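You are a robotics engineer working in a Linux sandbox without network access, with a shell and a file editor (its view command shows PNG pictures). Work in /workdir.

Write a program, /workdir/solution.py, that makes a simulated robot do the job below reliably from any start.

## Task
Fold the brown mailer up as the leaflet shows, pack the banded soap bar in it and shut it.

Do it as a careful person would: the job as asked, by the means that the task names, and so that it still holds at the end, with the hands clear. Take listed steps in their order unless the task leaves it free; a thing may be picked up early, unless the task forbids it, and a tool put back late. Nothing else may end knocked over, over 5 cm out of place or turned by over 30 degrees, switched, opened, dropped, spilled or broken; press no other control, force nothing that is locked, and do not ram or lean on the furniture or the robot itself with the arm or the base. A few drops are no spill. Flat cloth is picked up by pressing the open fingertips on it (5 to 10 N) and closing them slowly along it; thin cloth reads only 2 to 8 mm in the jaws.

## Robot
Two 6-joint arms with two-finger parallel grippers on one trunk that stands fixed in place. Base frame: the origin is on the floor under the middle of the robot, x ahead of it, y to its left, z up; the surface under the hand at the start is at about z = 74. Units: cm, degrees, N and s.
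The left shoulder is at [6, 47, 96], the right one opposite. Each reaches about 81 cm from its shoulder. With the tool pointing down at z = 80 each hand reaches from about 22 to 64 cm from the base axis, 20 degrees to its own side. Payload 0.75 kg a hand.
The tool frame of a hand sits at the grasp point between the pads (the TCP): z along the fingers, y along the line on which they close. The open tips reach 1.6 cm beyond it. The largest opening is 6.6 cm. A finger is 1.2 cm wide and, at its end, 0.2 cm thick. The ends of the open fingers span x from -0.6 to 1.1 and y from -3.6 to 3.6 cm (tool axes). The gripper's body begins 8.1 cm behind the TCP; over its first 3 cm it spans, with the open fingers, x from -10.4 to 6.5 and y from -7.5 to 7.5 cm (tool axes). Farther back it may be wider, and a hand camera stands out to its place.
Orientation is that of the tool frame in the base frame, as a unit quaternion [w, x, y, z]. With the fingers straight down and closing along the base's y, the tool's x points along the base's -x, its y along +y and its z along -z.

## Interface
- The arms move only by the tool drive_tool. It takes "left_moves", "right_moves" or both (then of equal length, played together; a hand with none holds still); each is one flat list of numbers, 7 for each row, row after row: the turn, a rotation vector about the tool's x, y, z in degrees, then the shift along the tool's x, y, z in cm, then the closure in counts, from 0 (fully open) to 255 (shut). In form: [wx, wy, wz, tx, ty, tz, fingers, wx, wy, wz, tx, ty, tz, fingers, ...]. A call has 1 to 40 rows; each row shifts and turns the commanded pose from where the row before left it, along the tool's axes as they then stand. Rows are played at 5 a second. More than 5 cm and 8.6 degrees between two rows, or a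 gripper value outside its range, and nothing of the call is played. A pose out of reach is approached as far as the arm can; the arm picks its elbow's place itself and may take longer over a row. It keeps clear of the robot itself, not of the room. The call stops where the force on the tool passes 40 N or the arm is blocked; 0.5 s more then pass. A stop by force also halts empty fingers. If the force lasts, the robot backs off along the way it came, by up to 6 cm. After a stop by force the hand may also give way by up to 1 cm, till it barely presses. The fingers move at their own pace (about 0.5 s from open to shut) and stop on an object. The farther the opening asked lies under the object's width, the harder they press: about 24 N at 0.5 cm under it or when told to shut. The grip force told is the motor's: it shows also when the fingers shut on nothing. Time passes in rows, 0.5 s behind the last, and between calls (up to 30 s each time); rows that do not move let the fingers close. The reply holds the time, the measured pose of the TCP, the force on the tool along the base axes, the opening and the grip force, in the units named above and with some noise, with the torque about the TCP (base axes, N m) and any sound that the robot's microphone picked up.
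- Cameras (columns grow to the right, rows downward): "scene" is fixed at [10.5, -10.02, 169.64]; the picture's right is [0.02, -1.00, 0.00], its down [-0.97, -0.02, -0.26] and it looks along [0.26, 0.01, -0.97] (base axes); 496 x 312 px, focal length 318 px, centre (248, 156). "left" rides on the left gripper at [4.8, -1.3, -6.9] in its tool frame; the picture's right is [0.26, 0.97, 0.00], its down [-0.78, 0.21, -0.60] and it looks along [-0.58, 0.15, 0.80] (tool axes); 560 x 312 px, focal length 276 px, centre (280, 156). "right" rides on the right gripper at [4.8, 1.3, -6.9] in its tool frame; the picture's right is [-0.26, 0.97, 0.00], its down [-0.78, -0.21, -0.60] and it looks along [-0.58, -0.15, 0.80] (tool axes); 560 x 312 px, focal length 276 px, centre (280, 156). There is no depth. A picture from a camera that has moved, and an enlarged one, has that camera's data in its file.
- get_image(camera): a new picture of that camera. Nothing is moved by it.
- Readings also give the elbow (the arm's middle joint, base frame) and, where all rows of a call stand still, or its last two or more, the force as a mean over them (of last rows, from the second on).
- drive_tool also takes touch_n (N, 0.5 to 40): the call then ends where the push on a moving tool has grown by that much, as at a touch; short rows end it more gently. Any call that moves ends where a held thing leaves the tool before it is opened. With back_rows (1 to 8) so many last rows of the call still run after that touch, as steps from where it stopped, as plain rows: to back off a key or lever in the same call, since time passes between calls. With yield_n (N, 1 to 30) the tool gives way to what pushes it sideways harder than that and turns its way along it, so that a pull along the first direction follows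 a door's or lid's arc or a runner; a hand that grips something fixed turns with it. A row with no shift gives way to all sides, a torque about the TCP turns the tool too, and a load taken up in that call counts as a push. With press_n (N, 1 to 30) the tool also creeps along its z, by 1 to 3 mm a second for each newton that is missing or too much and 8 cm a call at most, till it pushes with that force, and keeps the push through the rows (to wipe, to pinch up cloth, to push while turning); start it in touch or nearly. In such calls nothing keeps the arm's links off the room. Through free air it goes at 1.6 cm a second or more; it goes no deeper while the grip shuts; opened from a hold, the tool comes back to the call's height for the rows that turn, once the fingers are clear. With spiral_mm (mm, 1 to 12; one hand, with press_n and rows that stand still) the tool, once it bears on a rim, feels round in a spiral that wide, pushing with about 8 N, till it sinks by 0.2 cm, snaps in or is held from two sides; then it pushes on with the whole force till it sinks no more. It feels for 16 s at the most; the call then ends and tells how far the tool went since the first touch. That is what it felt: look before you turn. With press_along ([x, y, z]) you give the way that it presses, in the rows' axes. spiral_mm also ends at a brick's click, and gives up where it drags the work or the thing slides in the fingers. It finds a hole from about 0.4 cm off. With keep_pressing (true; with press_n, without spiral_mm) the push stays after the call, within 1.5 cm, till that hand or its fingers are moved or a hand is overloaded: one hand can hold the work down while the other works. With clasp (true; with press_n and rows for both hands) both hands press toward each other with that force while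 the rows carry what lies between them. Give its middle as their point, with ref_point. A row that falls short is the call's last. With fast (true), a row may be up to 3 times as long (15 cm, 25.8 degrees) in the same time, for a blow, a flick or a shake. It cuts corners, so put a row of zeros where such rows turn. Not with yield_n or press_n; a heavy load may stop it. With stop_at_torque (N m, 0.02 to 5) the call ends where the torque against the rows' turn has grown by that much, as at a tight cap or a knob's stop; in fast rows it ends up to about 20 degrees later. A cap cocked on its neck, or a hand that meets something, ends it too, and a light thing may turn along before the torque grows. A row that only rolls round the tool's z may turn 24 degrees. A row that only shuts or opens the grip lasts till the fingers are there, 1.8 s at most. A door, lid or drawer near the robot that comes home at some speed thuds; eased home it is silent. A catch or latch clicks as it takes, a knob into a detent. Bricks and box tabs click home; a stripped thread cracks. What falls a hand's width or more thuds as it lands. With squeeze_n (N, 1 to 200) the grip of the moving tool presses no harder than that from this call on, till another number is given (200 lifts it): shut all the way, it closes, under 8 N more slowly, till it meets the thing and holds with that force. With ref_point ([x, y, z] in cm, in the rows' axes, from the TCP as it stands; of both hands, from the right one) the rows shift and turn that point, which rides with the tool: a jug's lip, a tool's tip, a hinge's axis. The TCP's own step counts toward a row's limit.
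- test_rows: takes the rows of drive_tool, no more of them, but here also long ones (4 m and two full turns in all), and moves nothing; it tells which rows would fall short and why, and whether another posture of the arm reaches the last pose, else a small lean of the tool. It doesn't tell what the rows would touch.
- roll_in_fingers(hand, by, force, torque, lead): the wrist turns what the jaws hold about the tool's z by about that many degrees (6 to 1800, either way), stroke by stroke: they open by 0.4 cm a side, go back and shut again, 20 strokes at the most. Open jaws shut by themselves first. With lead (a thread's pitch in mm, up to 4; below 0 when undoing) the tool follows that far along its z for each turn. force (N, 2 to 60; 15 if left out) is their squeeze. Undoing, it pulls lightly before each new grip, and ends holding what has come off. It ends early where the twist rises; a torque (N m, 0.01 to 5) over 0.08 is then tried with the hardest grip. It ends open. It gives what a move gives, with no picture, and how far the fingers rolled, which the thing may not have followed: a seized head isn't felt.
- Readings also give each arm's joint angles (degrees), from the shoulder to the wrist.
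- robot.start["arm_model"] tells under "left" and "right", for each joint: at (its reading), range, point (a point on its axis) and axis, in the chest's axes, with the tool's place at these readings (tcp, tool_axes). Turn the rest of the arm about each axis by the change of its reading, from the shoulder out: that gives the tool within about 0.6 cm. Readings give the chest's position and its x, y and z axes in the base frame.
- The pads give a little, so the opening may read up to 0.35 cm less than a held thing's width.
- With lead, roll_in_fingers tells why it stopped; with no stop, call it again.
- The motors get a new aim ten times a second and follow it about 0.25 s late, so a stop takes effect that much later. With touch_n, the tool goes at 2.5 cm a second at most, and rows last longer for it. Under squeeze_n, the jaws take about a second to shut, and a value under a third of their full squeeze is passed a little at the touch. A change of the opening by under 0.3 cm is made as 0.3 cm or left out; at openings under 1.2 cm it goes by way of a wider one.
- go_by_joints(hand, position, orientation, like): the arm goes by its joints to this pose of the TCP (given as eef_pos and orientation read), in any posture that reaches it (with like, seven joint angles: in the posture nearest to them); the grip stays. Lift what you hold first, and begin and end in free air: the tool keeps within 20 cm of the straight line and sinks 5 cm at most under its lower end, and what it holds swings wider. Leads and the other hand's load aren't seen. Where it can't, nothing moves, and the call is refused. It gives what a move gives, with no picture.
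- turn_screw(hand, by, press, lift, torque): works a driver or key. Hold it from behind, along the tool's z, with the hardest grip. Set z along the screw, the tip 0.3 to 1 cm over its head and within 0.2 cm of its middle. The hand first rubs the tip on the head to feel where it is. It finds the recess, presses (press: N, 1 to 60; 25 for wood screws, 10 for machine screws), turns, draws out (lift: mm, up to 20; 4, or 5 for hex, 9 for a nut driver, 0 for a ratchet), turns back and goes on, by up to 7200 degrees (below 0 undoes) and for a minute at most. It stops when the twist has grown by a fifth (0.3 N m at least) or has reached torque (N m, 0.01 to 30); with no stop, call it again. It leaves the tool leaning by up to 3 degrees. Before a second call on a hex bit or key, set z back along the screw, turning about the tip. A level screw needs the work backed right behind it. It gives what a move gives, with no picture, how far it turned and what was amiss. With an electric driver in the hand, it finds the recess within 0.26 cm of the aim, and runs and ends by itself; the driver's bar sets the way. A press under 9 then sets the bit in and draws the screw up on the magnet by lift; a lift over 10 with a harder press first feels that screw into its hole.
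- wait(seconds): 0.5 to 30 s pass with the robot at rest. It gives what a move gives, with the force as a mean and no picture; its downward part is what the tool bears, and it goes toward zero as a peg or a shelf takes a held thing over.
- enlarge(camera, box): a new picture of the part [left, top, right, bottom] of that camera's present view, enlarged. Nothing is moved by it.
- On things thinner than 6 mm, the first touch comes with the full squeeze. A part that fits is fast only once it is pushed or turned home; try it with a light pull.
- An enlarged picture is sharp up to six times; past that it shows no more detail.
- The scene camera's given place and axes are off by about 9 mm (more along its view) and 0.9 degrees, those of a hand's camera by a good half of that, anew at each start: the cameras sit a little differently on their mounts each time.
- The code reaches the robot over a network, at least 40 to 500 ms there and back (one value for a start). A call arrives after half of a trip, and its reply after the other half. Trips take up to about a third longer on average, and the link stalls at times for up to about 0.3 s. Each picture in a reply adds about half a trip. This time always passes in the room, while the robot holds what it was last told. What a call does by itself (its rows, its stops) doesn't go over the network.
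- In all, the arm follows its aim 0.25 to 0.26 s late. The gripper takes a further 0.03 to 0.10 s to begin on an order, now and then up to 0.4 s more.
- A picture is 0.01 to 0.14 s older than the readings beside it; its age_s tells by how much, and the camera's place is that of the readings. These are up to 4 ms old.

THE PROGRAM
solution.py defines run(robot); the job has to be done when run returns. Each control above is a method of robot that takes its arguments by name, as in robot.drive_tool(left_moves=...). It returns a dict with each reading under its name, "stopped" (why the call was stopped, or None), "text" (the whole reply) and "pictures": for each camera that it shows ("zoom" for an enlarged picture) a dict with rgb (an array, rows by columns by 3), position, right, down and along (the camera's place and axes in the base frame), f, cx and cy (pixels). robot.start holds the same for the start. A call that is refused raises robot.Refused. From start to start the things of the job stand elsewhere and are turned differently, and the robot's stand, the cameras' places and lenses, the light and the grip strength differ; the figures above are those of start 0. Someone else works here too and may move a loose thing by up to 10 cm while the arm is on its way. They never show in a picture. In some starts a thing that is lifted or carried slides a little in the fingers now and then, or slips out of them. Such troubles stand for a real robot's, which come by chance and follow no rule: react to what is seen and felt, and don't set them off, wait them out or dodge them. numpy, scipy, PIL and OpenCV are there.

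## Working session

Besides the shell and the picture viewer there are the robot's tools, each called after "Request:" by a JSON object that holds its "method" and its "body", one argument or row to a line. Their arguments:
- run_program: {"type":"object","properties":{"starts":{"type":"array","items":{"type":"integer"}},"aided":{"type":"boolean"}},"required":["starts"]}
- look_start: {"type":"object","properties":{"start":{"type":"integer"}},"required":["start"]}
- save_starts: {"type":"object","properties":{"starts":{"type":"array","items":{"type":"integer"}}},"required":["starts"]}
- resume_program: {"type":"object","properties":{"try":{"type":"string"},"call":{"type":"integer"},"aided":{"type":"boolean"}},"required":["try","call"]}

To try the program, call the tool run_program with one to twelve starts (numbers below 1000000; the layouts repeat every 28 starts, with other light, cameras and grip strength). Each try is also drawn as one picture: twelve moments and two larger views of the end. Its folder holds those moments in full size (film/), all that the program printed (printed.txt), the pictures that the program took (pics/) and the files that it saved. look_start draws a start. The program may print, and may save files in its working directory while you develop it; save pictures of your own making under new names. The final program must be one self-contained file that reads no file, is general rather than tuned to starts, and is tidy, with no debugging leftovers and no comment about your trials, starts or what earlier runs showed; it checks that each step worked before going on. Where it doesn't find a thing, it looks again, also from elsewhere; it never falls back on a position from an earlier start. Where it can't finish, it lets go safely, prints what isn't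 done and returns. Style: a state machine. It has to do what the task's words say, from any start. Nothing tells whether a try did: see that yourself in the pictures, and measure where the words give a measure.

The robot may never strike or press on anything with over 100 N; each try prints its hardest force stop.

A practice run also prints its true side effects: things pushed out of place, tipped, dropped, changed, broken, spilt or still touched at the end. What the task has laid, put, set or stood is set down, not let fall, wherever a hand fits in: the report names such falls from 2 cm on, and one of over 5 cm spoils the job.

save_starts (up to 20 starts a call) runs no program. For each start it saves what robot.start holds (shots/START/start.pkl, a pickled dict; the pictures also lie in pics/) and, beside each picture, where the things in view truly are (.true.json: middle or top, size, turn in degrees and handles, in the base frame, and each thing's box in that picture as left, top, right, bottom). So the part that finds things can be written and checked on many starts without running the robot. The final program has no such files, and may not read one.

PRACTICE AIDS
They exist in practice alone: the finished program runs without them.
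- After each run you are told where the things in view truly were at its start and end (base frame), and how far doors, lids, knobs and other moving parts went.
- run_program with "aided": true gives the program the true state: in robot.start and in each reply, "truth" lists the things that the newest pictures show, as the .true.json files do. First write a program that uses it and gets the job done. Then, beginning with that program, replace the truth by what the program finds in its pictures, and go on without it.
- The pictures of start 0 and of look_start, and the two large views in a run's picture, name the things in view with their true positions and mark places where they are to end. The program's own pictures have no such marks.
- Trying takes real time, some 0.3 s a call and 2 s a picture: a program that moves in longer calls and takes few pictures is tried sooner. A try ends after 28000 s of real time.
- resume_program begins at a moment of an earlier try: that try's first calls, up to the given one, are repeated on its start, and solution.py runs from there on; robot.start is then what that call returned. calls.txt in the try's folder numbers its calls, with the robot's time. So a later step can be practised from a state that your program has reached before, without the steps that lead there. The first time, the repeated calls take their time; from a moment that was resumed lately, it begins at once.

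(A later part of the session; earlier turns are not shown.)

```bash
cd /workdir; sed -n 1,420p dev/task.py
```

```text
# ---------------------------------------------------------------- handling the mailer

OTHER = {"left": "right", "right": "left"}


class Work:
    """Hands, eyes and mailer, and the moves that all steps share."""

    def __init__(self, robot):
        self.robot, self.hands = robot, Hands(robot)
        self.eyes, self.box = Eyes(robot, self.hands), None
        self.views, self.loose, self.taken = [], False, None

    def on(self, panel, folds, spot, R, grip=None, **more):
        """Aim at a spot of the blank, with these creases folded so far."""
        return Aim(self.box.point(*spot, panel, folds), R, grip, **more)

    def held(self, name, tilt, bearing, roll):
        """Axes of a hand whose fingers lean by `tilt` toward the lid (bearing 0) or the mailer's far side (90)."""
        return rz(self.box.yaw) @ slanted(name, tilt, bearing, roll)

    def poke(self, panel, folds, spot, R, force=0.0, gap=0.0, finger=0, face=1):
        """Aim that puts a fingertip on the outside (face 1) or inside (-1) of a panel."""
        inward = face * self.box.frame(panel, folds)[0][:, 2]
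        corner = np.clip(4 * R.T @ inward, -1, 1) * (0.6, 0.2, 0)
        return self.on(panel, folds, (*spot, CARD * (face < 0)), R, closure(gap), at=finger_tip(finger, gap) + corner, push=force * inward)

    def park(self, stance=WATCH):
        self.hands.travel({name: self.eyes.stance(name, stance, vec(35, 7 * s, TABLE), 35.5) for name, s in SIDE.items()})

    def look(self, *parts):
        """Take the hands away and find the mailer again, these parts newly folded."""
        for stance, reach, swing in ((WATCH, 12, 24), ((15, 40, 40), 16, 60), ((5, 90, 90), 16, 180)):
            self.park(stance)
            self.views = self.eyes.views(self.box)
            box, fit = track(self.box, self.views, parts, reach, swing)
            self.seen(box, fit, parts)  #DEV
            if fit > 0.65:
                self.box, self.loose = box, True
                return
        raise Lost("the mailer is not seen standing on the table")

    def confirm(self):
        """Before the first touch after a look: is the mailer still where it was seen?"""
        if self.loose:
            box, fit = track(self.box, self.eyes.views(self.box), reach=11, swing=12)
            self.say("   confirm", box.place - self.box.place, round(fit, 2))  #DEV
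            if fit > 0.5 and (np.abs(box.place - self.box.place) > (1.0, 1.0, 4.0)).any():
                raise Trouble("the mailer has been moved")
            self.loose = False

    def approach(self, aims, back=6.0, near=1.0):
        """Bring hands from afar to just short of their aims, along the fingers."""
        self.hands.travel({name: aim.but(-back * aim.R[:, 2] + 2 * UP) for name, aim in aims.items()})
        self.hands.move({name: aim.but(-near * aim.R[:, 2]) for name, aim in aims.items()}, step=1.5)
        self.hands.settle(*aims)
        self.confirm()

    def withdraw(self, *names, back=6.0, up=2.0):
        ways = {}
        for name in names:
            aim = self.hands[name].aim.but(push=(0, 0, 0))
            ways[name] = [aim.but(-0.6 * aim.R[:, 2]), aim.but(-back * aim.R[:, 2] + up * UP)]
        self.hands.move(ways, step=1.5)

    def let_go(self, name, gap=3.0, back=5.0):
        aim = self.hands[name].aim.but(push=(0, 0, 0))
        self.hands.move({name: [aim, aim.but(grip=closure(gap))]}, free=False, dwell=2)
        self.withdraw(name, back=back)

    def hold(self, name, aim, force=20.0):
        """Hold the mailer down with shut fingertips."""
        self.approach({name: aim})
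        self.hands.move({name: [aim, aim.but(push=(0, 0, -force))]}, step=0.5, free=False)

    def hold_floor(self, name, x, y, R):
        self.hold(name, Aim(self.box.point(x, y, CARD), R, SHUT))

    def together(self, name, way, step=1.0):
        """Move a hand that works on the mailer, while the hand that holds it down pushes back."""
        holder = self.hands[OTHER[name]].aim
        braced = [holder.but(push=holder.push * UP - 0.85 * aim.push * (1, 1, 0)) for aim in way]
        self.hands.move({name: way, OTHER[name]: braced}, step=step, free=False)

    def shut_on_card(self, name, aim):
        self.hands.move({name: aim}, step=0.8, free=False, dwell=3)
        if not 0.05 < self.hands[name].gap < 0.6:
            raise Trouble(f"the {name} hand did not get hold of the card")

    def pinch_front(self, name, y, slant=0.0, camera=1):
        """Take the standing front wall by its faces at `y`, the hand slanting out to its own side."""
        box, upright = self.box, {"front": 89}
        axes = box.frame("front", upright)[0]
        R = tool_axes(axes @ vec(cos(slant), -SIDE[name] * sin(slant), 0), axes @ vec(0, camera * SIDE[name], 0))
        pinch = self.on("front", upright, (-7.6, y, CARD / 2), R, SHUT)
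        self.approach({name: pinch.but(box.way(-3.5 * cos(box.folds["front"]), 0, 0), grip=closure(4.5))}, near=0.0)
        self.shut_on_card(name, pinch)
        return pinch

    def tip_up(self, name, pinch, pivots, angle):
        """Tip the mailer about two of its corners; gives the way back."""
        first, second = (self.box.point(*corner, 0) for corner in pivots)
        way = []
        for share in np.linspace(0, 1, 4):
            swing = turn(unit(second - first) * angle * share)
            way.append(pinch.but(point=first + swing @ (pinch.point - first) + 0.4 * share * UP, R=swing @ pinch.R))
        self.hands.move({name: way}, step=0.6, free=False, dwell=2)
        return way[::-1]

    def drag(self, place):
        """Press a fingertip of each hand on the flat blank and draw it to a place."""
        box, hands = self.box, self.hands
        halfway = vec(*place[:2], box.yaw + 0.3 * (place[2] - box.yaw))
        spots, axes = {}, {}
        for name, s in SIDE.items():
            spots[name] = min(((x, 10.5 * s, CARD) for x in (-3.5, 0, 3.5, 7.5)), key=lambda spot: abs(box.point(*spot)[0] - 35))
            leans = [slanted(name, tilt, 80, 0) for tilt in (12, 22, 32, 42)]
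            beyond = box.point(*spots[name]) + (1.5, -1.5 * s, 2)
            axes[name] = next((R for R in leans if hands[name].reaches(Aim(beyond, R))), leans[-1])

        def aims(where, force=0.0):
            return {name: Aim(Mailer(*where).point(*spots[name]), axes[name], SHUT, push=-force * UP) for name in HANDS}
        self.approach(aims(box.place))
        hands.move(aims(box.place), step=0.5, free=False)
        way = [aims(where, 9) for where in [*np.linspace(box.place, halfway, 4), *np.linspace(halfway, place, 4)[1:]]]
        hands.move({name: [both[name] for both in way] for name in HANDS}, step=0.6, free=False, dwell=2)
        lead = dict.fromkeys(HANDS, np.zeros(3))
        for _ in range(4):
            short = {name: (aim.point - hands[name].where()) * (1, 1, 0) for name, aim in way[-1].items()}
            if max(map(np.linalg.norm, short.values())) < 0.3:
                break
            lead = {name: lead[name] + short[name] for name in HANDS}
            hands.move({name: aim.but(lead[name]) for name, aim in way[-1].items()}, step=0.6, free=False, dwell=2)
        hands.move(way[-1], free=False)
        self.box = Mailer(*place, box.folds)
        self.withdraw(*HANDS)

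    def slide(self, name, place):
        """Slide the mailer over the table with the hand that holds it."""
        aim, box = self.hands[name].aim, self.box
        way = []
        for x, y, yaw in np.linspace(box.place, place, 5):
            R = rz(yaw - box.yaw)
            way.append(aim.but(point=vec(x, y, TABLE) + R @ (aim.point - box.centre), R=R @ aim.R, push=(0, 0, 0)))
        self.hands.move({name: way}, step=0.8, free=False)
        self.box = Mailer(*place, box.folds)

    def bring_to(self, place):
        """Move the mailer to where both hands can work on it, unless it is there."""
        for slack in (1.0, 1.0, 1.5, 2.0):
            if (np.abs(self.box.place - place) < slack * vec(1.3, 1.6, 4.0)).all():
                return
            if self.box.folds["front"] < 45:
                self.drag(place)
            else:
                name = "left" if self.box.centre[1] > -5 else "right"
                self.pinch_front(name, 3.0 * SIDE[name], 26, -1)
                self.slide(name, place)
                self.let_go(name, back=8)
            self.look("front", "back")
        raise Trouble("the mailer does not stay where it is put")

    def set_back(self):
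        """Put the soap bar down where it was taken, if it is still in the hand."""
        taken, self.taken = self.taken, None
        if taken and self.hands["right"].gap > 2:
            height = max(self.hands["right"].where(TIP)[2] - taken.point[2], 0)
            self.hands.travel({"right": taken.but(height * UP)})
            self.hands.move({"right": taken}, step=1.0, free=False)

    def back_off(self):
        """After a step that went wrong: open both hands and draw them out along their fingers."""
        self.set_back()
        for name in HANDS:
            try:
                self.hands[name].rest()
                self.hands.move({name: self.hands[name].aim.but(grip=OPEN)}, free=False, dwell=3, squeeze_n=200)
                if self.hands[name].where(TIP)[2] < TABLE + 21:
                    self.withdraw(name, back=7, up=3)
            except Trouble as trouble:
                print(f"while backing off: {trouble}")
        self.park()
        self.hands.agree(*HANDS)


# ---------------------------------------------------------------- the steps

# Where the mailer lies (x, y, heading) while the walls go up, for the right side wall, and for packing
FOLDING, TURNED, PACKING = vec(35.5, 1.0, 10.0), vec(35.5, 2.5, -12.0), vec(32.3, -2.0, 0.0)
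# How the hand is held while it turns an ear: (ear's angle, lean, bearing, roll)
EAR_HANDS = {
    "left back ear": ((-20, 42, 105, -120), (20, 42, 92, -135), (90, 46, 90, -180), (138, 50, 88, -192)),
    "right back ear": ((-20, 46, 80, 60), (90, 46, 75, 60), (140, 48, 70, 62)),
    "left front ear": ((-20, 14, 100, -180), (138, 18, 100, -180)),
    "right front ear": ((-20, 14, 50, -80), (90, 15, 75, -90), (140, 20, 95, -90)),
}
# Where and how the other hand holds the floor down meanwhile: (x, y, lean, bearing, roll)
EAR_HOLDS = {"left": (-0.8, 3.6, 15, 75, -180), "right": (-1.0, -2.5, 20, 52, -90)}
# Folds from which on an ear counts as folded in, and a wing as turned far enough to be crimped
EAR_IN, WING_TURNED = 45, 38


def spring_back(peak):
    """The angle that a crease keeps after it was folded so far."""
    return 0.62 * peak - 5.5 * np.sign(peak)


class Job(Work):
    """The leaflet's steps. Card springs back, so each crease is folded well past where it is to stay."""

    def survey(self):
        """Find the flat blank, and learn from it where the hands and cameras truly are."""
        eyes, hands = self.eyes, self.hands
        aside = {name: Aim((32, 2 + 30 * s, 94), DOWN, OPEN) for name, s in SIDE.items()}

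        def blank(views):
            return follow(search(Mailer(35, -4, 0), views, 21, 180, 1.5), views)
        hands.travel(aside)
        box, fit = blank([eyes.scene_view(vec(38, -5, TABLE), 32)])
        if fit < 0.7:
            self.park()
            box, fit = blank([eyes.hand_view("left")])
            hands.travel(aside)
        sightings = {}
        for name in HANDS:
            sightings[name] = eyes.sightings(name, box)
            hands.travel({name: aside[name]})
            view = eyes.scene_view(box.point(5, 0, 0), 23)
            again, fit = blank([view])
            self.say("   survey", box.place, again.place, round(fit, 2), len(sightings[name]))  #DEV
            if len(sightings[name]) < 7:
                raise Trouble("the flat blank was not seen well enough")
            if fit > 0.7 and np.linalg.norm(again.centre - box.centre) > 0.8:
                raise Trouble("the blank has been moved")
        box, miss = eyes.calibrate(box, sightings)
        self.say("   calibrated", box.place, round(miss, 2), *(hands[name].offsets for name in HANDS))  #DEV
        if miss > 0.3:
            raise Trouble("the views of the blank do not agree")
        if locate_camera(view, box):
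            eyes.scene.pose = view.pose
        self.box = box
        self.anchor()  #DEV

    # -- front and back walls

    def pad(self, along, camera):
        """Axes of an open hand whose outer pad faces the front wall's edge, and which finger that is."""
        out = self.box.way(-1, 0, 0)
        edge = cross(out, UP) * camera
        R = turn(4 * cross(UP, out)) @ tool_axes(-UP * cos(along) - edge * sin(along), edge)
        return R, int(np.sign(R[:, 1] @ out))

    def pry_front(self, top):
        """Seat a pad on the table against the front wall's edge, and lift the edge by friction."""
        box, hands = self.box, self.hands
        R, finger = self.pad(0, -1)

        def aim(angle, off=0.0, force=0.0, up=0.0):
            axes = box.frame("front", {"front": angle})[0]
            return self.on("front", {"front": angle}, (-10.6 - off, -2.3, 0), R, closure(5.0), at=finger_tip(finger, 5.0),
                           push=force * axes[:, 0] + up * axes[:, 2])
        if np.linalg.norm(hands["right"].where() - aim(0).point) > 6:
            self.approach({"right": aim(0, 0.5)})
        else:
            hands.move({"right": aim(0, 0.5).but(0.8 * UP)}, step=1.0)
            hands.settle("right")
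        seat = [aim(0, 0.5), aim(0, 0.5, 0, -7), aim(0, 0, 0, -7), aim(0, 0, 4, -7), aim(0, 0, 8, -7), aim(0, 0, 8, -16)]
        self.together("right", seat, step=0.4)
        self.together("right", [aim(0, 0, 8)] + [aim(a, 0, 8, 3) for a in np.linspace(2, top, 6)], step=0.6)
        self.note("pried", "right")  #DEV
        self.together("right", [aim(top, 0, 4), aim(top), aim(top, 1.5)])

    def sweep_front(self, begin):
        """Push the lifted front wall over, with a pad behind its edge, and let it spring back."""
        box, hands = self.box, self.hands
        (R, finger), overlap = self.pad(15, -1), 1.1

        def aim(angle, off=0.0, load=0.0):
            gap, axes = np.interp(angle, (30, 100), (5.0, 2.5)), box.frame("front", {"front": angle})[0]
            result = self.on("front", {"front": angle}, (-10.6 + (angle > 90) * overlap, -4.5, 0), R, closure(gap), at=finger_tip(finger, gap))
            result.point += box.way(-off, 0, 0) - (angle <= 90) * overlap * UP
            result.point[2] = max(result.point[2], TABLE + 0.35)
            result.push = load * (5 * axes[:, 2] + np.interp(angle, (20, 50), (6.0, 1.5)) * axes[:, 0])
            return result
        clear = aim(begin, 1.5)
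        if np.linalg.norm(hands["right"].where() - clear.point) > 8:
            hands.travel({"right": clear.but((overlap + 3) * UP)})
        hands.move({"right": [clear.but((overlap + 1) * UP), clear]}, step=1.5)
        self.together("right", [aim(begin), aim(begin + 1, 0, 1)] + [aim(a, 0, 1) for a in np.linspace(begin + 8, 143, 9)], step=1.5)
        self.robot.wait(seconds=3)
        self.note("swept", "right")  #DEV
        self.together("right", [aim(a) for a in np.linspace(138, 76, 5)] + [aim(76, 1.5), aim(76, 1.5).but((overlap + 2) * UP)], step=2.5)
        box.folds["front"] = 76

    def hold_behind_front(self, x, y):
        self.hold_floor("left", x, y, self.box.axes(lean(-20, -28), (-0.5, -0.87, 0)))

    def lift_front(self):
        self.hold_behind_front(-0.3, -2.0)
        for top in (20, 40, 50) if self.box.folds["front"] < 6 else (50,):
            self.pry_front(top)
        self.box.folds["front"] = 35
        self.withdraw(*HANDS)

    def fold_front(self):
        self.hold_behind_front(3.4, -1.0)
        self.sweep_front(min(self.box.folds["front"] - 2, 60))
        self.withdraw(*HANDS)

    def hold_right_flap(self):
        self.hold_floor("right", -2, -13.9, self.held("right", 35, 90, 0))

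    def raise_back(self):
        """Tip the blank by its front wall, slip a finger under the lid and lift the back wall with it."""
        box, hands = self.box, self.hands

        def fork(angle, load=0.0):
            folds = {"back": min(angle, 140), "lid": min(angle / 3, 10) * load + max(angle - 140, 0)}
            R = rz(np.interp(angle, (27, 100), (10, -20))) @ self.held("left", 54, 90, 18)
            edge = np.interp(angle, (50, 90), (1, 0))
            return self.on("tuck", folds, (22.7, 5 + 2.3 * edge, 0), R, OPEN, at=finger_tip(1) + vec(0.7 * (1 - edge), 0, -2.5 * edge),
                           push=load * 1.6 * box.frame("lid", folds)[0][:, 2])
        flat, begin = box.folds["back"] < 10, max(box.folds["back"] - 4, 6.5)
        under = fork(begin)
        hands.travel({"left": under.but(box.way(0, 4.5, 5))})
        hands.move({"left": under.but(box.way(0, 4.5, 0))})
        hands.settle("left")
        if flat:
            lower = self.tip_up("right", self.pinch_front("right", 6.0), ((4.6, -20.4), (24.5, -7.0)), 10)
            hands.move({"left": under}, step=1.5)
            hands.move({"right": lower}, step=0.8, free=False)
            self.let_go("right")
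            self.hold_floor("right", -1.0, 1.0, box.axes(lean(5, 12), (0, -1, 0)))
            self.together("left", [fork(a, 1) for a in np.linspace(8, 62, 6)], step=1.5)
            self.together("left", [fork(a) for a in np.linspace(55, 26, 4)], step=2.5)
            self.withdraw("right", back=7)
            self.note("half", "left")  #DEV
        self.hold_right_flap()
        if not flat:
            hands.move({"left": under}, step=1.5)
        self.together("left", [fork(a, 1) for a in np.linspace(32 if flat else begin + 6, 80, 5)], step=1.5)
        self.together("left", [fork(a, 1) for a in np.linspace(90, 143, 6)], step=1.5)
        self.robot.wait(seconds=3)
        self.note("143", "left")  #DEV
        self.together("left", [fork(a) for a in np.linspace(135, 70, 6)], step=2.5)
        box.folds.update(back=77, lid=4)
        self.withdraw(*HANDS)

    def crease_back(self):
        """Lay the back wall over and press it down, so that it stays upright."""
        box, hands = self.box, self.hands
        self.hold_right_flap()
        R = self.held("left", 16, 110, 0)

        def aim(angle, x, force=0.0, bend=2.0):
            return self.poke("back" if x < 10.65 else "lid", {"back": angle, "lid": bend}, (x, 1.5), R, force)
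        behind = aim(min(box.folds["back"] - 14, 62), 21.5)
        hands.travel({"left": [behind.but(box.way(0, 14, 5)), behind.but(4 * UP)]})
        hands.move({"left": behind})
        over = [aim(a, 21.5, 1.5, 6) for a in np.linspace(80, 136, 6)]
        self.together("left", over + [aim(138, 17, 2, 6), aim(139, 13, 3, 4), aim(140, 9.5, 5)], step=1.5)
        press = aim(153, 9.5, 14)
        self.together("left", [press.but(push=press.push * (0.6, 0.6, 1.1))], step=0.5)
        self.robot.wait(seconds=10)
        self.note("pressed", "left")  #DEV
        way = [aim(140, 9.5), aim(136, 13), aim(132, 17), aim(128, 21.5)] + [aim(a, 21.5) for a in np.linspace(115, 75, 4)]
        self.together("left", way, step=2.5)
        hands.move({"left": way[-1].but(box.way(1, 0, 6))})
        box.folds.update({"back": 88, "left back ear": -20, "right back ear": -20})
        self.withdraw("right")

    # -- ears and side walls

    def fold_ear(self, name, panel):
        table = np.array(EAR_HANDS[panel], float)
        spot = (7.4 if "back" in panel else -7.4, 12.1 * SIDE[name])

        def aim(angle, force=0.0):
            R = self.held(name, *(np.interp(angle, table[:, 0], table[:, i]) for i in (1, 2, 3)))
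            return self.poke(panel, {panel: angle}, spot, R, force)
        begin = min(self.box.folds[panel], 0)
        self.approach({name: aim(begin - 19)}, near=0.0)
        self.together(name, [aim(a, 1.8) for a in np.linspace(begin, 142, 12)], step=0.8)
        self.robot.wait(seconds=3)
        self.note(panel, name)  #DEV
        self.together(name, [aim(a) for a in np.linspace(128, 60, 5)], step=1.5)
        self.box.folds[panel] = 82
        self.withdraw(name)

    def fold_ears(self, name):
        box, other = self.box, OTHER[name]
        x, y, *stance = EAR_HOLDS[other]
        self.hold_floor(other, x, y, self.held(other, *stance))
        back, front = f"{name} back ear", f"{name} front ear"
        if box.folds[back] < EAR_IN:
            self.fold_ear(name, back)
        if box.folds[front] < EAR_IN:
            self.hands.travel({name: Aim(box.point(-3, 20 * SIDE[name], 14), self.held(name, *EAR_HANDS[front][0][1:]))})
            self.fold_ear(name, front)
        self.withdraw(other)

    def right_back_wall(self, name):
        """Push the lid from behind till the back wall is upright."""
        box, hands, s = self.box, self.hands, SIDE[name]
        R = self.held(name, 45, 100, 0)

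        def aim(angle, force=0.0):
            return self.poke("lid", {"back": angle, "lid": 2}, (19.5, 5 * s), R, force)
        hands.travel({name: aim(60).but(box.way(0, 11 * s, 2))})
        hands.move({name: aim(60)})
        self.together(name, [aim(78, 1), aim(97, 1)], step=1.2)
        self.together(name, [aim(75)], step=1.2)
        hands.move({name: aim(72).but(box.way(0, 11 * s, 2))})
        box.folds["back"] = 88

    def hold_front(self, name):
        """Keep the front wall upright and the mailer down; gives the aim of the pinch."""
        pinch = self.pinch_front(name, 3.0 * SIDE[name], 26, -1)
```

```bash
cd /workdir; sed -n 420,800p dev/task.py
```

```text
        pinch = self.pinch_front(name, 3.0 * SIDE[name], 26, -1)
        self.hands.move({name: pinch.but(push=(0, 0, -14))}, free=False)
        return pinch

    def raise_side(self, name):
        """Tip the mailer, slip a finger under the side flap and lift the outer wall."""
        box, hands, other, s = self.box, self.hands, OTHER[name], SIDE[name]

        def fork(angle, load=0.0):
            bend = min(angle / 4, 12) * load
            folds, R = side_folds(name, angle, bend, bend), self.held(name, np.interp(angle, (20, 90), (55, 42)), 95, 0)
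            finger, edge = int(np.sign(R[:, 1] @ box.way(0, s, 0))), np.interp(angle, (25, 50), (1, 0))
            return self.on(f"{name} inner", folds, (-1, s * (18.4 + 2 * edge), 0), R, OPEN, at=finger_tip(finger) - 2.5 * edge * UP,
                           push=load * 1.8 * box.frame(f"{name} inner", folds)[0][:, 2])
        pinch, under = self.pinch_front(other, -3.0 * s, 26, -1), fork(25)
        hands.travel({name: under.but(box.way(0, 3.5 * s, 6))})
        hands.move({name: under.but(box.way(0, 3.5 * s, 0))})
        hands.settle(name)
        pivot = 8.97 if box.folds[f"{other} outer"] > 45 else 20.4
        rise = 6.6 - box.point(0, 20.4 * s, 0, f"{name} inner")[2] + TABLE
        lower = self.tip_up(other, pinch, ((-4.6 * s, -pivot * s), (4.6 * s, -pivot * s)), np.degrees(max(rise, 0) / (20.4 + pivot)))
        hands.move({name: under}, step=1.5)
        self.note("under", name, other)  #DEV
        hands.move({other: lower + [pinch.but(push=(0, 0, -20))]}, step=0.8, free=False)
        self.together(name, [fork(a, 1) for a in np.linspace(25, 93, 7)], step=1.2)
        self.robot.wait(seconds=2)
        self.note("raised", name)  #DEV
        self.together(name, [fork(a) for a in np.linspace(85, 42, 4)], step=2.5)
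        box.folds.update(side_folds(name, 50, 5, 3))
        self.withdraw(name, back=5, up=0)
        self.let_go(other, back=8)

    def roll_side(self, name):
        """Push the inner wall over the ears with one finger, till the open jaws stand astride the whole wall."""
        box, hands, s = self.box, self.hands, SIDE[name]

        def aim(angle, curl, tilt, force=0.0):
            R = box.axes(lean(8, -s * tilt), (1, 0, 0))
            finger = -int(np.sign(R[:, 1] @ box.way(0, s, 0)))
            return self.poke(f"{name} inner", side_folds(name, angle, curl / 2, curl / 2), (-1.1, 19.2 * s), R, force, FULL_GAP, finger)
        outer, curled = min(box.folds[f"{name} outer"], 65), min(box.folds[f"{name} top"] + box.folds[f"{name} inner"], 110)
        touch = aim(outer, curled, 20, 1)
        behind = touch.but(box.way(0, 3.0 * s, 0) - 1.5 * touch.push, push=(0, 0, 0))
        hands.travel({name: behind.but(box.way(0, 2 * s, 6))})
        hands.move({name: behind})
        way = (((outer + 88) / 2, 5, 20, 1.5), (88, 15, 18, 2), (96, 35, 14, 3), (95, 55, 10, 3), (92, 80, 6, 3), (91, 100, 3, 3), (90, 120, 0, 3))
        way = [aim(angle, max(curl, curled + min(curl, 15)), tilt, force) for angle, curl, tilt, force in way]
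        self.together(name, [touch, *way, aim(90, 140, 0, 3)], step=0.8)

    def latch_side(self, name):
        """Squeeze the wall flat, lifting the tab over the floor, then draw the tab down till it clicks into its slot."""
        box, hands, arm = self.box, self.hands, self.hands[name]
        squeeze = Aim(box.point(-1.1, 8.5 * SIDE[name], 2.6), box.axes(lean(8, 0), (1, 0, 0)), SHUT)
        hands.clicks = 0
        for _ in range(4):
            hands.move({name: squeeze.but(-0.4 * UP, grip=closure(2.0))}, step=0.4, free=False, squeeze_n=200)
            hands.move({name: squeeze}, free=False, dwell=5)
            self.note("squeezed", name)  #DEV
            if arm.gap < 0.55:
                raise Trouble(f"the {name} wall is not between the fingers")
            if arm.gap > 1.1:
                hands.move({name: squeeze.but(0.3 * UP, push=5 * UP)}, step=0.3, free=False, dwell=3)
                hands.move({name: squeeze}, step=0.3, free=False)
                self.note("lifted", name)  #DEV
            hands.move({name: squeeze}, free=False, dwell=3, squeeze_n=11)
            for depth in (0.8, 1.4):
                if arm.gap < 1.3 and not hands.clicks:
                    hands.move({name: squeeze.but(-depth * UP, push=-12 * depth * UP)}, step=0.3, free=False, dwell=2)
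            hands.move({name: Aim(arm.where(TIP), squeeze.R, SHUT)}, free=False, squeeze_n=200)
            self.note("latched", name)  #DEV
            if hands.clicks:
                box.folds.update(side_folds(name, *LOCKED), front=89, back=89, **{f"{name} {end} ear": 89 for end in ("front", "back")})
                return
        raise Trouble(f"the {name} tab did not click")

    def fold_side(self, name):
        box, other = self.box, OTHER[name]
        self.hold_front(other)
        if not box.locked(f"{other} outer"):
            self.right_back_wall(name)
        self.roll_side(name)
        self.latch_side(name)
        self.let_go(other, back=8)
        if name == "left":
            self.slide(name, TURNED)
        self.let_go(name, gap=4.0, back=8)

    # -- packing

    def open_lid(self):
        """Push the lid back, so that it stays out of the way."""
        box, hands, peak = self.box, self.hands, -80

        def aim(angle, force=0.0):
            R = self.held("right", np.interp(-angle, (0, 60), (55, 45)), 5, 0)
            return self.poke("lid", {"lid": angle}, (19.6, -3.5), R, force, face=-1)
        pinch = self.pinch_front("left", 3.0, 26, -1)
        if (np.abs(box.place - PACKING) > (0.5, 0.5, 2.0)).any():
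            self.slide("left", PACKING)
            box, pinch = self.box, hands["left"].aim
        hands.move({"left": pinch.but(push=(0, 0, -14))}, free=False)
        before = aim(20)
        hands.travel({"right": before.but(-8 * before.R[:, 2])})
        hands.move({"right": before})
        self.together("right", [aim(a, 1.5) for a in np.linspace(0, peak, 7)], step=1.2)
        self.robot.wait(seconds=3)
        self.note("opened", "right")  #DEV
        self.together("right", [aim(a) for a in np.linspace(peak + 10, -15, 4)], step=2.5)
        box.folds["lid"] = spring_back(peak)
        self.withdraw("right")
        self.let_go("left", back=8)

    def sight_soap(self):
        """Find the soap bar from afar, then look at it closely from above."""
        hands, eyes = self.hands, self.eyes
        soap = find_soap([eyes.scene_view(vec(38, -18, TABLE), 26)]) or find_soap(self.views[:1])
        places = [soap.centre] if soap else []
        for target in places + [vec(x, y, TABLE) for x, y in ((32, -27), (46, -27), (46, -15), (28, -15))]:
            for _ in range(3):
                hands.travel({"right": eyes.stance("right", (8, 45, 0), target + 2 * UP, 27)})
                soap = find_soap([eyes.hand_view("right")])
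                self.say("   soap", soap, self.soap())  #DEV
                if not soap:
                    break
                if soap.miss < 0.25 and np.linalg.norm(soap.centre - target) < 3:
                    return soap
                target = soap.centre
        raise Trouble("the soap bar is not in sight")

    def take_soap(self, soap):
        hands = self.hands
        take = Aim(soap.centre + 1.1 * UP, rz(soap.yaw) @ DOWN, OPEN)
        hands.travel({"right": take.but(11 * UP)})
        hands.move({"right": take.but((soap.size[2] + 0.2) * UP)}, step=1.5)
        hands.settle("right")
        if not soap_in_place(soap, self.eyes.hand_view("right")):
            raise Trouble("the soap bar has been moved")
        hands.move({"right": take}, step=0.8)
        self.taken = take.but(grip=SHUT)
        hands.move({"right": self.taken}, free=False, dwell=6, squeeze_n=14)
        self.carry_soap(soap, [self.taken.but(1.5 * UP)], step=0.8)

    def carry_soap(self, soap, way, **options):
        self.hands.move({"right": way}, **options)
        self.say("   gap", self.hands["right"].gap)  #DEV
        if abs(self.hands["right"].gap - soap.size[1]) > 0.5:
            raise Trouble("the soap bar is not between the fingers")

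    def pack_soap(self):
        """Carry the soap bar low to the tray, lift it over the side wall and set it down on the floor."""
        box, hands = self.box, self.hands
        soap = self.sight_soap()
        self.take_soap(soap)
        put = Aim(box.point(0, 0, CARD + 1.1), rz(box.yaw + 90) @ DOWN, SHUT)
        beside = put.but(box.way(-1, -21, 1.3))
        self.carry_soap(soap, [beside.but(R=self.taken.R), beside])
        self.loose = True
        self.confirm()
        self.carry_soap(soap, [put.but(box.way(-1, -17.5, 3)), put.but(box.way(-1, -16, 7.2)), put.but(box.way(-1, -5, 7.2)), put.but(6.8 * UP)], step=1.5)
        hands.settle("right")
        self.carry_soap(soap, [put.but(0.8 * UP)], step=1.0)
        hands.move({"right": put.but(push=(0, 0, -4))}, step=0.3, free=False)
        self.note("down", "right")  #DEV
        self.taken = None
        hands.move({"right": put.but(grip=closure(5.7))}, free=False, dwell=3, squeeze_n=200)
        hands.move({"right": [put.but(6.5 * UP, grip=None), put.but(box.way(-1, -22, 9), grip=None)]}, step=1.5)

    # -- the lid

    def flap_grip(self, name, panel, angle, grip=SHUT):
        """Aim of a hand that holds the tuck flap or a wing by its faces."""
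        s, folds = SIDE[name], {panel: angle}
        spot, slant, camera = ((23.0, 3.8 * s), 60, 1) if panel == "tuck" else ((14.8, 9.7 * s), 63, -1)
        axes = self.box.frame(panel, folds)[0]
        R = tool_axes(axes @ vec(-cos(slant), -s * sin(slant), 0), axes @ vec(camera, 0, 0))
        return self.on(panel, folds, (*spot, CARD / 2), R, grip)

    def take_flap(self, name, panel):
        angle = self.box.folds[panel]
        self.approach({name: self.flap_grip(name, panel, angle, closure(5.0))}, near=0.0)
        self.shut_on_card(name, self.flap_grip(name, panel, angle))

    def twist(self, name, panel, peak):
        """Turn a held flap about its crease, and ease it back."""
        box, hands, rest = self.box, self.hands, spring_back(peak) - 2
        hands.move({name: [self.flap_grip(name, panel, a) for a in np.linspace(box.folds[panel], peak, 12)]}, step=1.2, free=False)
        self.robot.wait(seconds=3)
        self.note("twisted", name)  #DEV
        hands.move({name: [self.flap_grip(name, panel, a) for a in np.linspace(peak, rest, 5)]}, step=2.0, free=False)
        box.folds[panel] = rest

    def crimp(self, name):
        """Push a half-folded wing over with one finger, squeeze it onto the lid and let it spring back."""
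        box, hands, s, panel = self.box, self.hands, SIDE[name], f"{name} wing"
        lid, lever = box.frame("lid")[0], 3.1
        R = tool_axes(lid @ vec(-sin(18), -s * cos(18), 0), -lid[:, 0])
        finger = int(np.sign(R[:, 1] @ lid[:, 2]))

        def aim(angle, force=0.0):
            gap = lever * sin(max(angle, 90)) + np.interp(angle, (95, 115), (1.5, 0.5))
            return self.poke(panel, {panel: angle}, (15.2, s * (7.72 + lever)), R, 0, gap, finger).but(push=-force * s * lid[:, 1])

        def jaws(gap):
            return self.on("lid", {}, (15.2, s * (7.72 - lever), gap / 2), R, closure(gap))
        begin = min(box.folds[panel], 60)
        self.approach({name: aim(begin - 25)}, back=2.5, near=0.0)
        hands.move({name: [aim(a, 4) for a in np.linspace(begin, 130, 7)]}, step=0.8, free=False)
        hands.move({name: [aim(150, 2), jaws(1.1)]}, step=0.8, free=False)
        self.robot.wait(seconds=3)
        self.note("crimped", name)  #DEV
        hands.move({name: [jaws(4.5), jaws(FULL_GAP).but(-0.5 * lid[:, 2])]}, step=0.5, free=False)
        box.folds[panel] = 94
        self.withdraw(name, back=7, up=0)

    def fold_tuck(self):
        """The tuck flap stays short of square, so that it springs against the front wall and keeps the lid shut."""
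        self.take_flap("left", "left wing")
        self.take_flap("right", "tuck")
        self.twist("right", "tuck", 120)
        self.let_go("right")
        self.let_go("left")

    def turn_wings(self):
        for name in HANDS:
            self.take_flap(name, f"{name} wing")
        for name in HANDS:
            if self.box.folds[f"{name} wing"] < WING_TURNED:
                self.twist(name, f"{name} wing", 100)
        for name in HANDS:
            self.let_go(name)

    def fold_wing(self, name):
        other = OTHER[name]
        self.take_flap(other, f"{other} wing")
        self.crimp(name)
        self.let_go(other, back=7)

    def hold_left_wall(self):
        """Hold the tray down with the back of a finger laid across its left wall."""
        R = self.held("left", 73, 90, 0)
        self.hold("left", Aim(self.box.point(-3.6, 8.3, 5.9), R, SHUT, at=TIP + (0, -0.2 * np.sign(R[2, 1]), 0)), 15)

    def leave_left_wall(self):
        aim = self.hands["left"].aim.but(push=(0, 0, 0))
        self.hands.move({"left": [aim, aim.but(0.5 * UP), aim.but(self.box.way(0, 6, 3))]}, step=1.5)

    def lower_lid(self):
        """Push the lid over from behind, so that it comes to rest leaning forward."""
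        box, hands = self.box, self.hands

        def aim(lid, force=0.0):
            R = self.held("right", np.interp(lid, (-40, 50), (55, 40)), np.interp(lid, (-40, 50), (108, 100)), 0)
            return self.poke("lid", {"lid": lid}, (18.8, -3.0), R, force)
        self.hold_left_wall()
        begin = box.folds["lid"]
        hands.travel({"right": aim(begin - 14).but(box.way(0, -8, 1))})
        hands.move({"right": aim(begin - 14)}, step=1.5)
        hands.move({"right": [aim(a, 1.2) for a in np.linspace(begin, 60, 9)]}, step=1.2, free=False)
        self.robot.wait(seconds=2)
        self.note("lowered", "right")  #DEV
        hands.move({"right": [aim(a) for a in (45, 30, 12)]}, step=1.5, free=False)
        box.folds["lid"] = 24
        hands.move({"right": aim(12).but(6 * UP)})
        self.leave_left_wall()

    def astride(self, lid, tuck=None, front=3.2, force=0.0, drive=0.0, tilt=0.0):
        """Aim of the right hand with one fingertip on the lid and the other on the tuck flap, or open if `tuck` is None."""
        box, folds = self.box, {"lid": lid, "tuck": tuck or 180 - lid}
        rear, sideways = box.point(17.9, 1.5, 0, "lid", folds), box.way(0, 1, 0)
        across = rear - box.point(20.6 + front, 1.5, 0, "tuck", folds) if tuck else FULL_GAP * box.way(cos(tilt), 0, sin(tilt))
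        gap, R = np.linalg.norm(across), tool_axes(cos(20) * cross(sideways, unit(across)) + sin(20) * sideways, -sideways)
        return Aim(rear, R, closure(gap), at=finger_tip(int(np.sign(R[:, 1] @ across)), gap) - (0.5, 0, 0),
                   push=force * box.frame("lid", folds)[0][:, 2] + box.way(drive, 0, 0))

    def shut_lid(self):
        """Pinch the tuck flap in while the lid comes down, till it is behind the front wall; then press the lid home."""
        box, hands = self.box, self.hands
        self.hold_left_wall()
        lid, tuck = min(box.folds["lid"] + 5, 42), box.folds["tuck"]
        self.approach({"right": self.astride(lid, tuck)}, back=3.0)
        hands.move({"right": [self.astride(lid, tuck), self.astride(42, tuck + 6, force=2)]}, step=0.5, free=False)
        way = np.linspace((44, tuck + 14, 1.0), (54, 113, 3.4), 5)
        hands.move({"right": [self.astride(a, t, force=2, drive=drive) for a, t, drive in way]}, step=0.5, free=False, dwell=2)
        self.note("tucked", "right")  #DEV
        way = (58, 3.2), (63, 3.0), (68, 2.5), (72, 2.0)
        hands.move({"right": [self.astride(a, 113, front, force=2, drive=3) for a, front in way]}, step=0.5, free=False)
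        hands.move({"right": self.astride(74, force=3)}, step=0.5, free=False)
        self.leave_left_wall()
        self.note("74", "right")  #DEV
        hands.move({"right": [self.astride(80, force=4), self.astride(90, force=5, tilt=-5), self.astride(90, force=16, tilt=-5)]}, step=0.5, free=False)
        self.robot.wait(seconds=3)
        self.note("pressed", "right")  #DEV
        box.folds.update(lid=91, tuck=88)
        self.withdraw("right")
        self.robot.wait(seconds=5)


# ---------------------------------------------------------------- the state machine

State = namedtuple("State", "task place act parts done")
TRIES = 4


def folded(**ranges):
    """Test that these panels' folds lie within their ranges."""
    return lambda job: all(low <= job.box.folds[panel.replace("_", " ")] <= high for panel, (low, high) in ranges.items())


def ears_state(side):
    ears = [f"{side} front ear", f"{side} back ear"]
    return State(f"fold the {side} ears in", FOLDING, lambda job: job.fold_ears(side), ["front", "back", *ears],
                 folded(**dict.fromkeys(ears, (EAR_IN, 130))))


def side_states(side, place):
    def raised(job):
        outer, top, inner = (job.box.folds[panel] for panel in side_folds(side, *LOCKED))
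        return outer + 0.3 * (top + inner) > 30
    return [State(f"raise the {side} wall", place, lambda job: job.raise_side(side), ["front", side], raised),
            State(f"roll the {side} wall in", place, lambda job: job.fold_side(side), ["front", "back", side],
                  lambda job: job.box.locked(f"{side} outer"))]


def wing_state(side):
    return State(f"fold the {side} wing", PACKING, lambda job: job.fold_wing(side), ["lid", f"{side} wing"],
                 folded(**{f"{side} wing": (82, 120)}))


STATES = [
    State("find the flat mailer", None, Job.survey, [], lambda job: True),
    State("lift the front wall", FOLDING, Job.lift_front, ["front"], folded(front=(17, 110))),
    State("fold the front wall up", FOLDING, Job.fold_front, ["front"], folded(front=(62, 110))),
    State("raise the back wall", FOLDING, Job.raise_back, ["front", "back", "lid"], folded(back=(60, 110))),
    State("crease the back wall", FOLDING, Job.crease_back, ["back", "lid", "left back ear", "right back ear"], folded(back=(78, 110))),
    ears_state("left"),
    ears_state("right"),
    *side_states("left", FOLDING),
    *side_states("right", TURNED),
    State("open the lid wide", None, Job.open_lid, ["lid"], folded(lid=(-60, -33))),
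    State("pack the soap bar", PACKING, Job.pack_soap, ["lid"], lambda job: soap_inside(job.box, job.views)),
    State("fold the tuck flap", PACKING, Job.fold_tuck, ["lid", "tuck"], folded(tuck=(52, 90))),
    State("turn the wings in", PACKING, Job.turn_wings, ["lid", "left wing", "right wing"],
          folded(left_wing=(WING_TURNED, 120), right_wing=(WING_TURNED, 120))),
    wing_state("right"),
    wing_state("left"),
    State("bring the lid forward", PACKING, Job.lower_lid, ["lid"], folded(lid=(10, 45))),
    State("shut the lid", PACKING, Job.shut_lid, ["lid", "tuck"], folded(lid=(85, 100), tuck=(80, 110))),
]


def attempt(job, state):
    """One go at a state: put the mailer in place, act, look; tells whether the state's work is seen done."""
    try:
        if state.place is not None:
            job.bring_to(state.place)
        state.act(job)
        job.look(*state.parts)
    except Trouble as trouble:
        print(f"{state.task}: {trouble}")
        job.say("TROUBLE", state.task, trouble)  #DEV
        job.note("trouble", force=True)  #DEV
        job.back_off()
        if not job.box:
            return False
        job.look(*state.parts)
    return state.done(job)


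def run(robot):
    job, index, tries = Job(robot), 0, 0
    try:
        while index < len(STATES) and tries < TRIES:
            index, tries = (index + 1, 0) if attempt(job, STATES[index]) else (index, tries + 1)
    except (Lost, Trouble, robot.Refused) as trouble:
        print(trouble)
    if index < len(STATES):
        print("not done:", ", ".join(state.task for state in STATES[index:]))
    else:
        print("the soap bar is packed and the mailer is shut")
```

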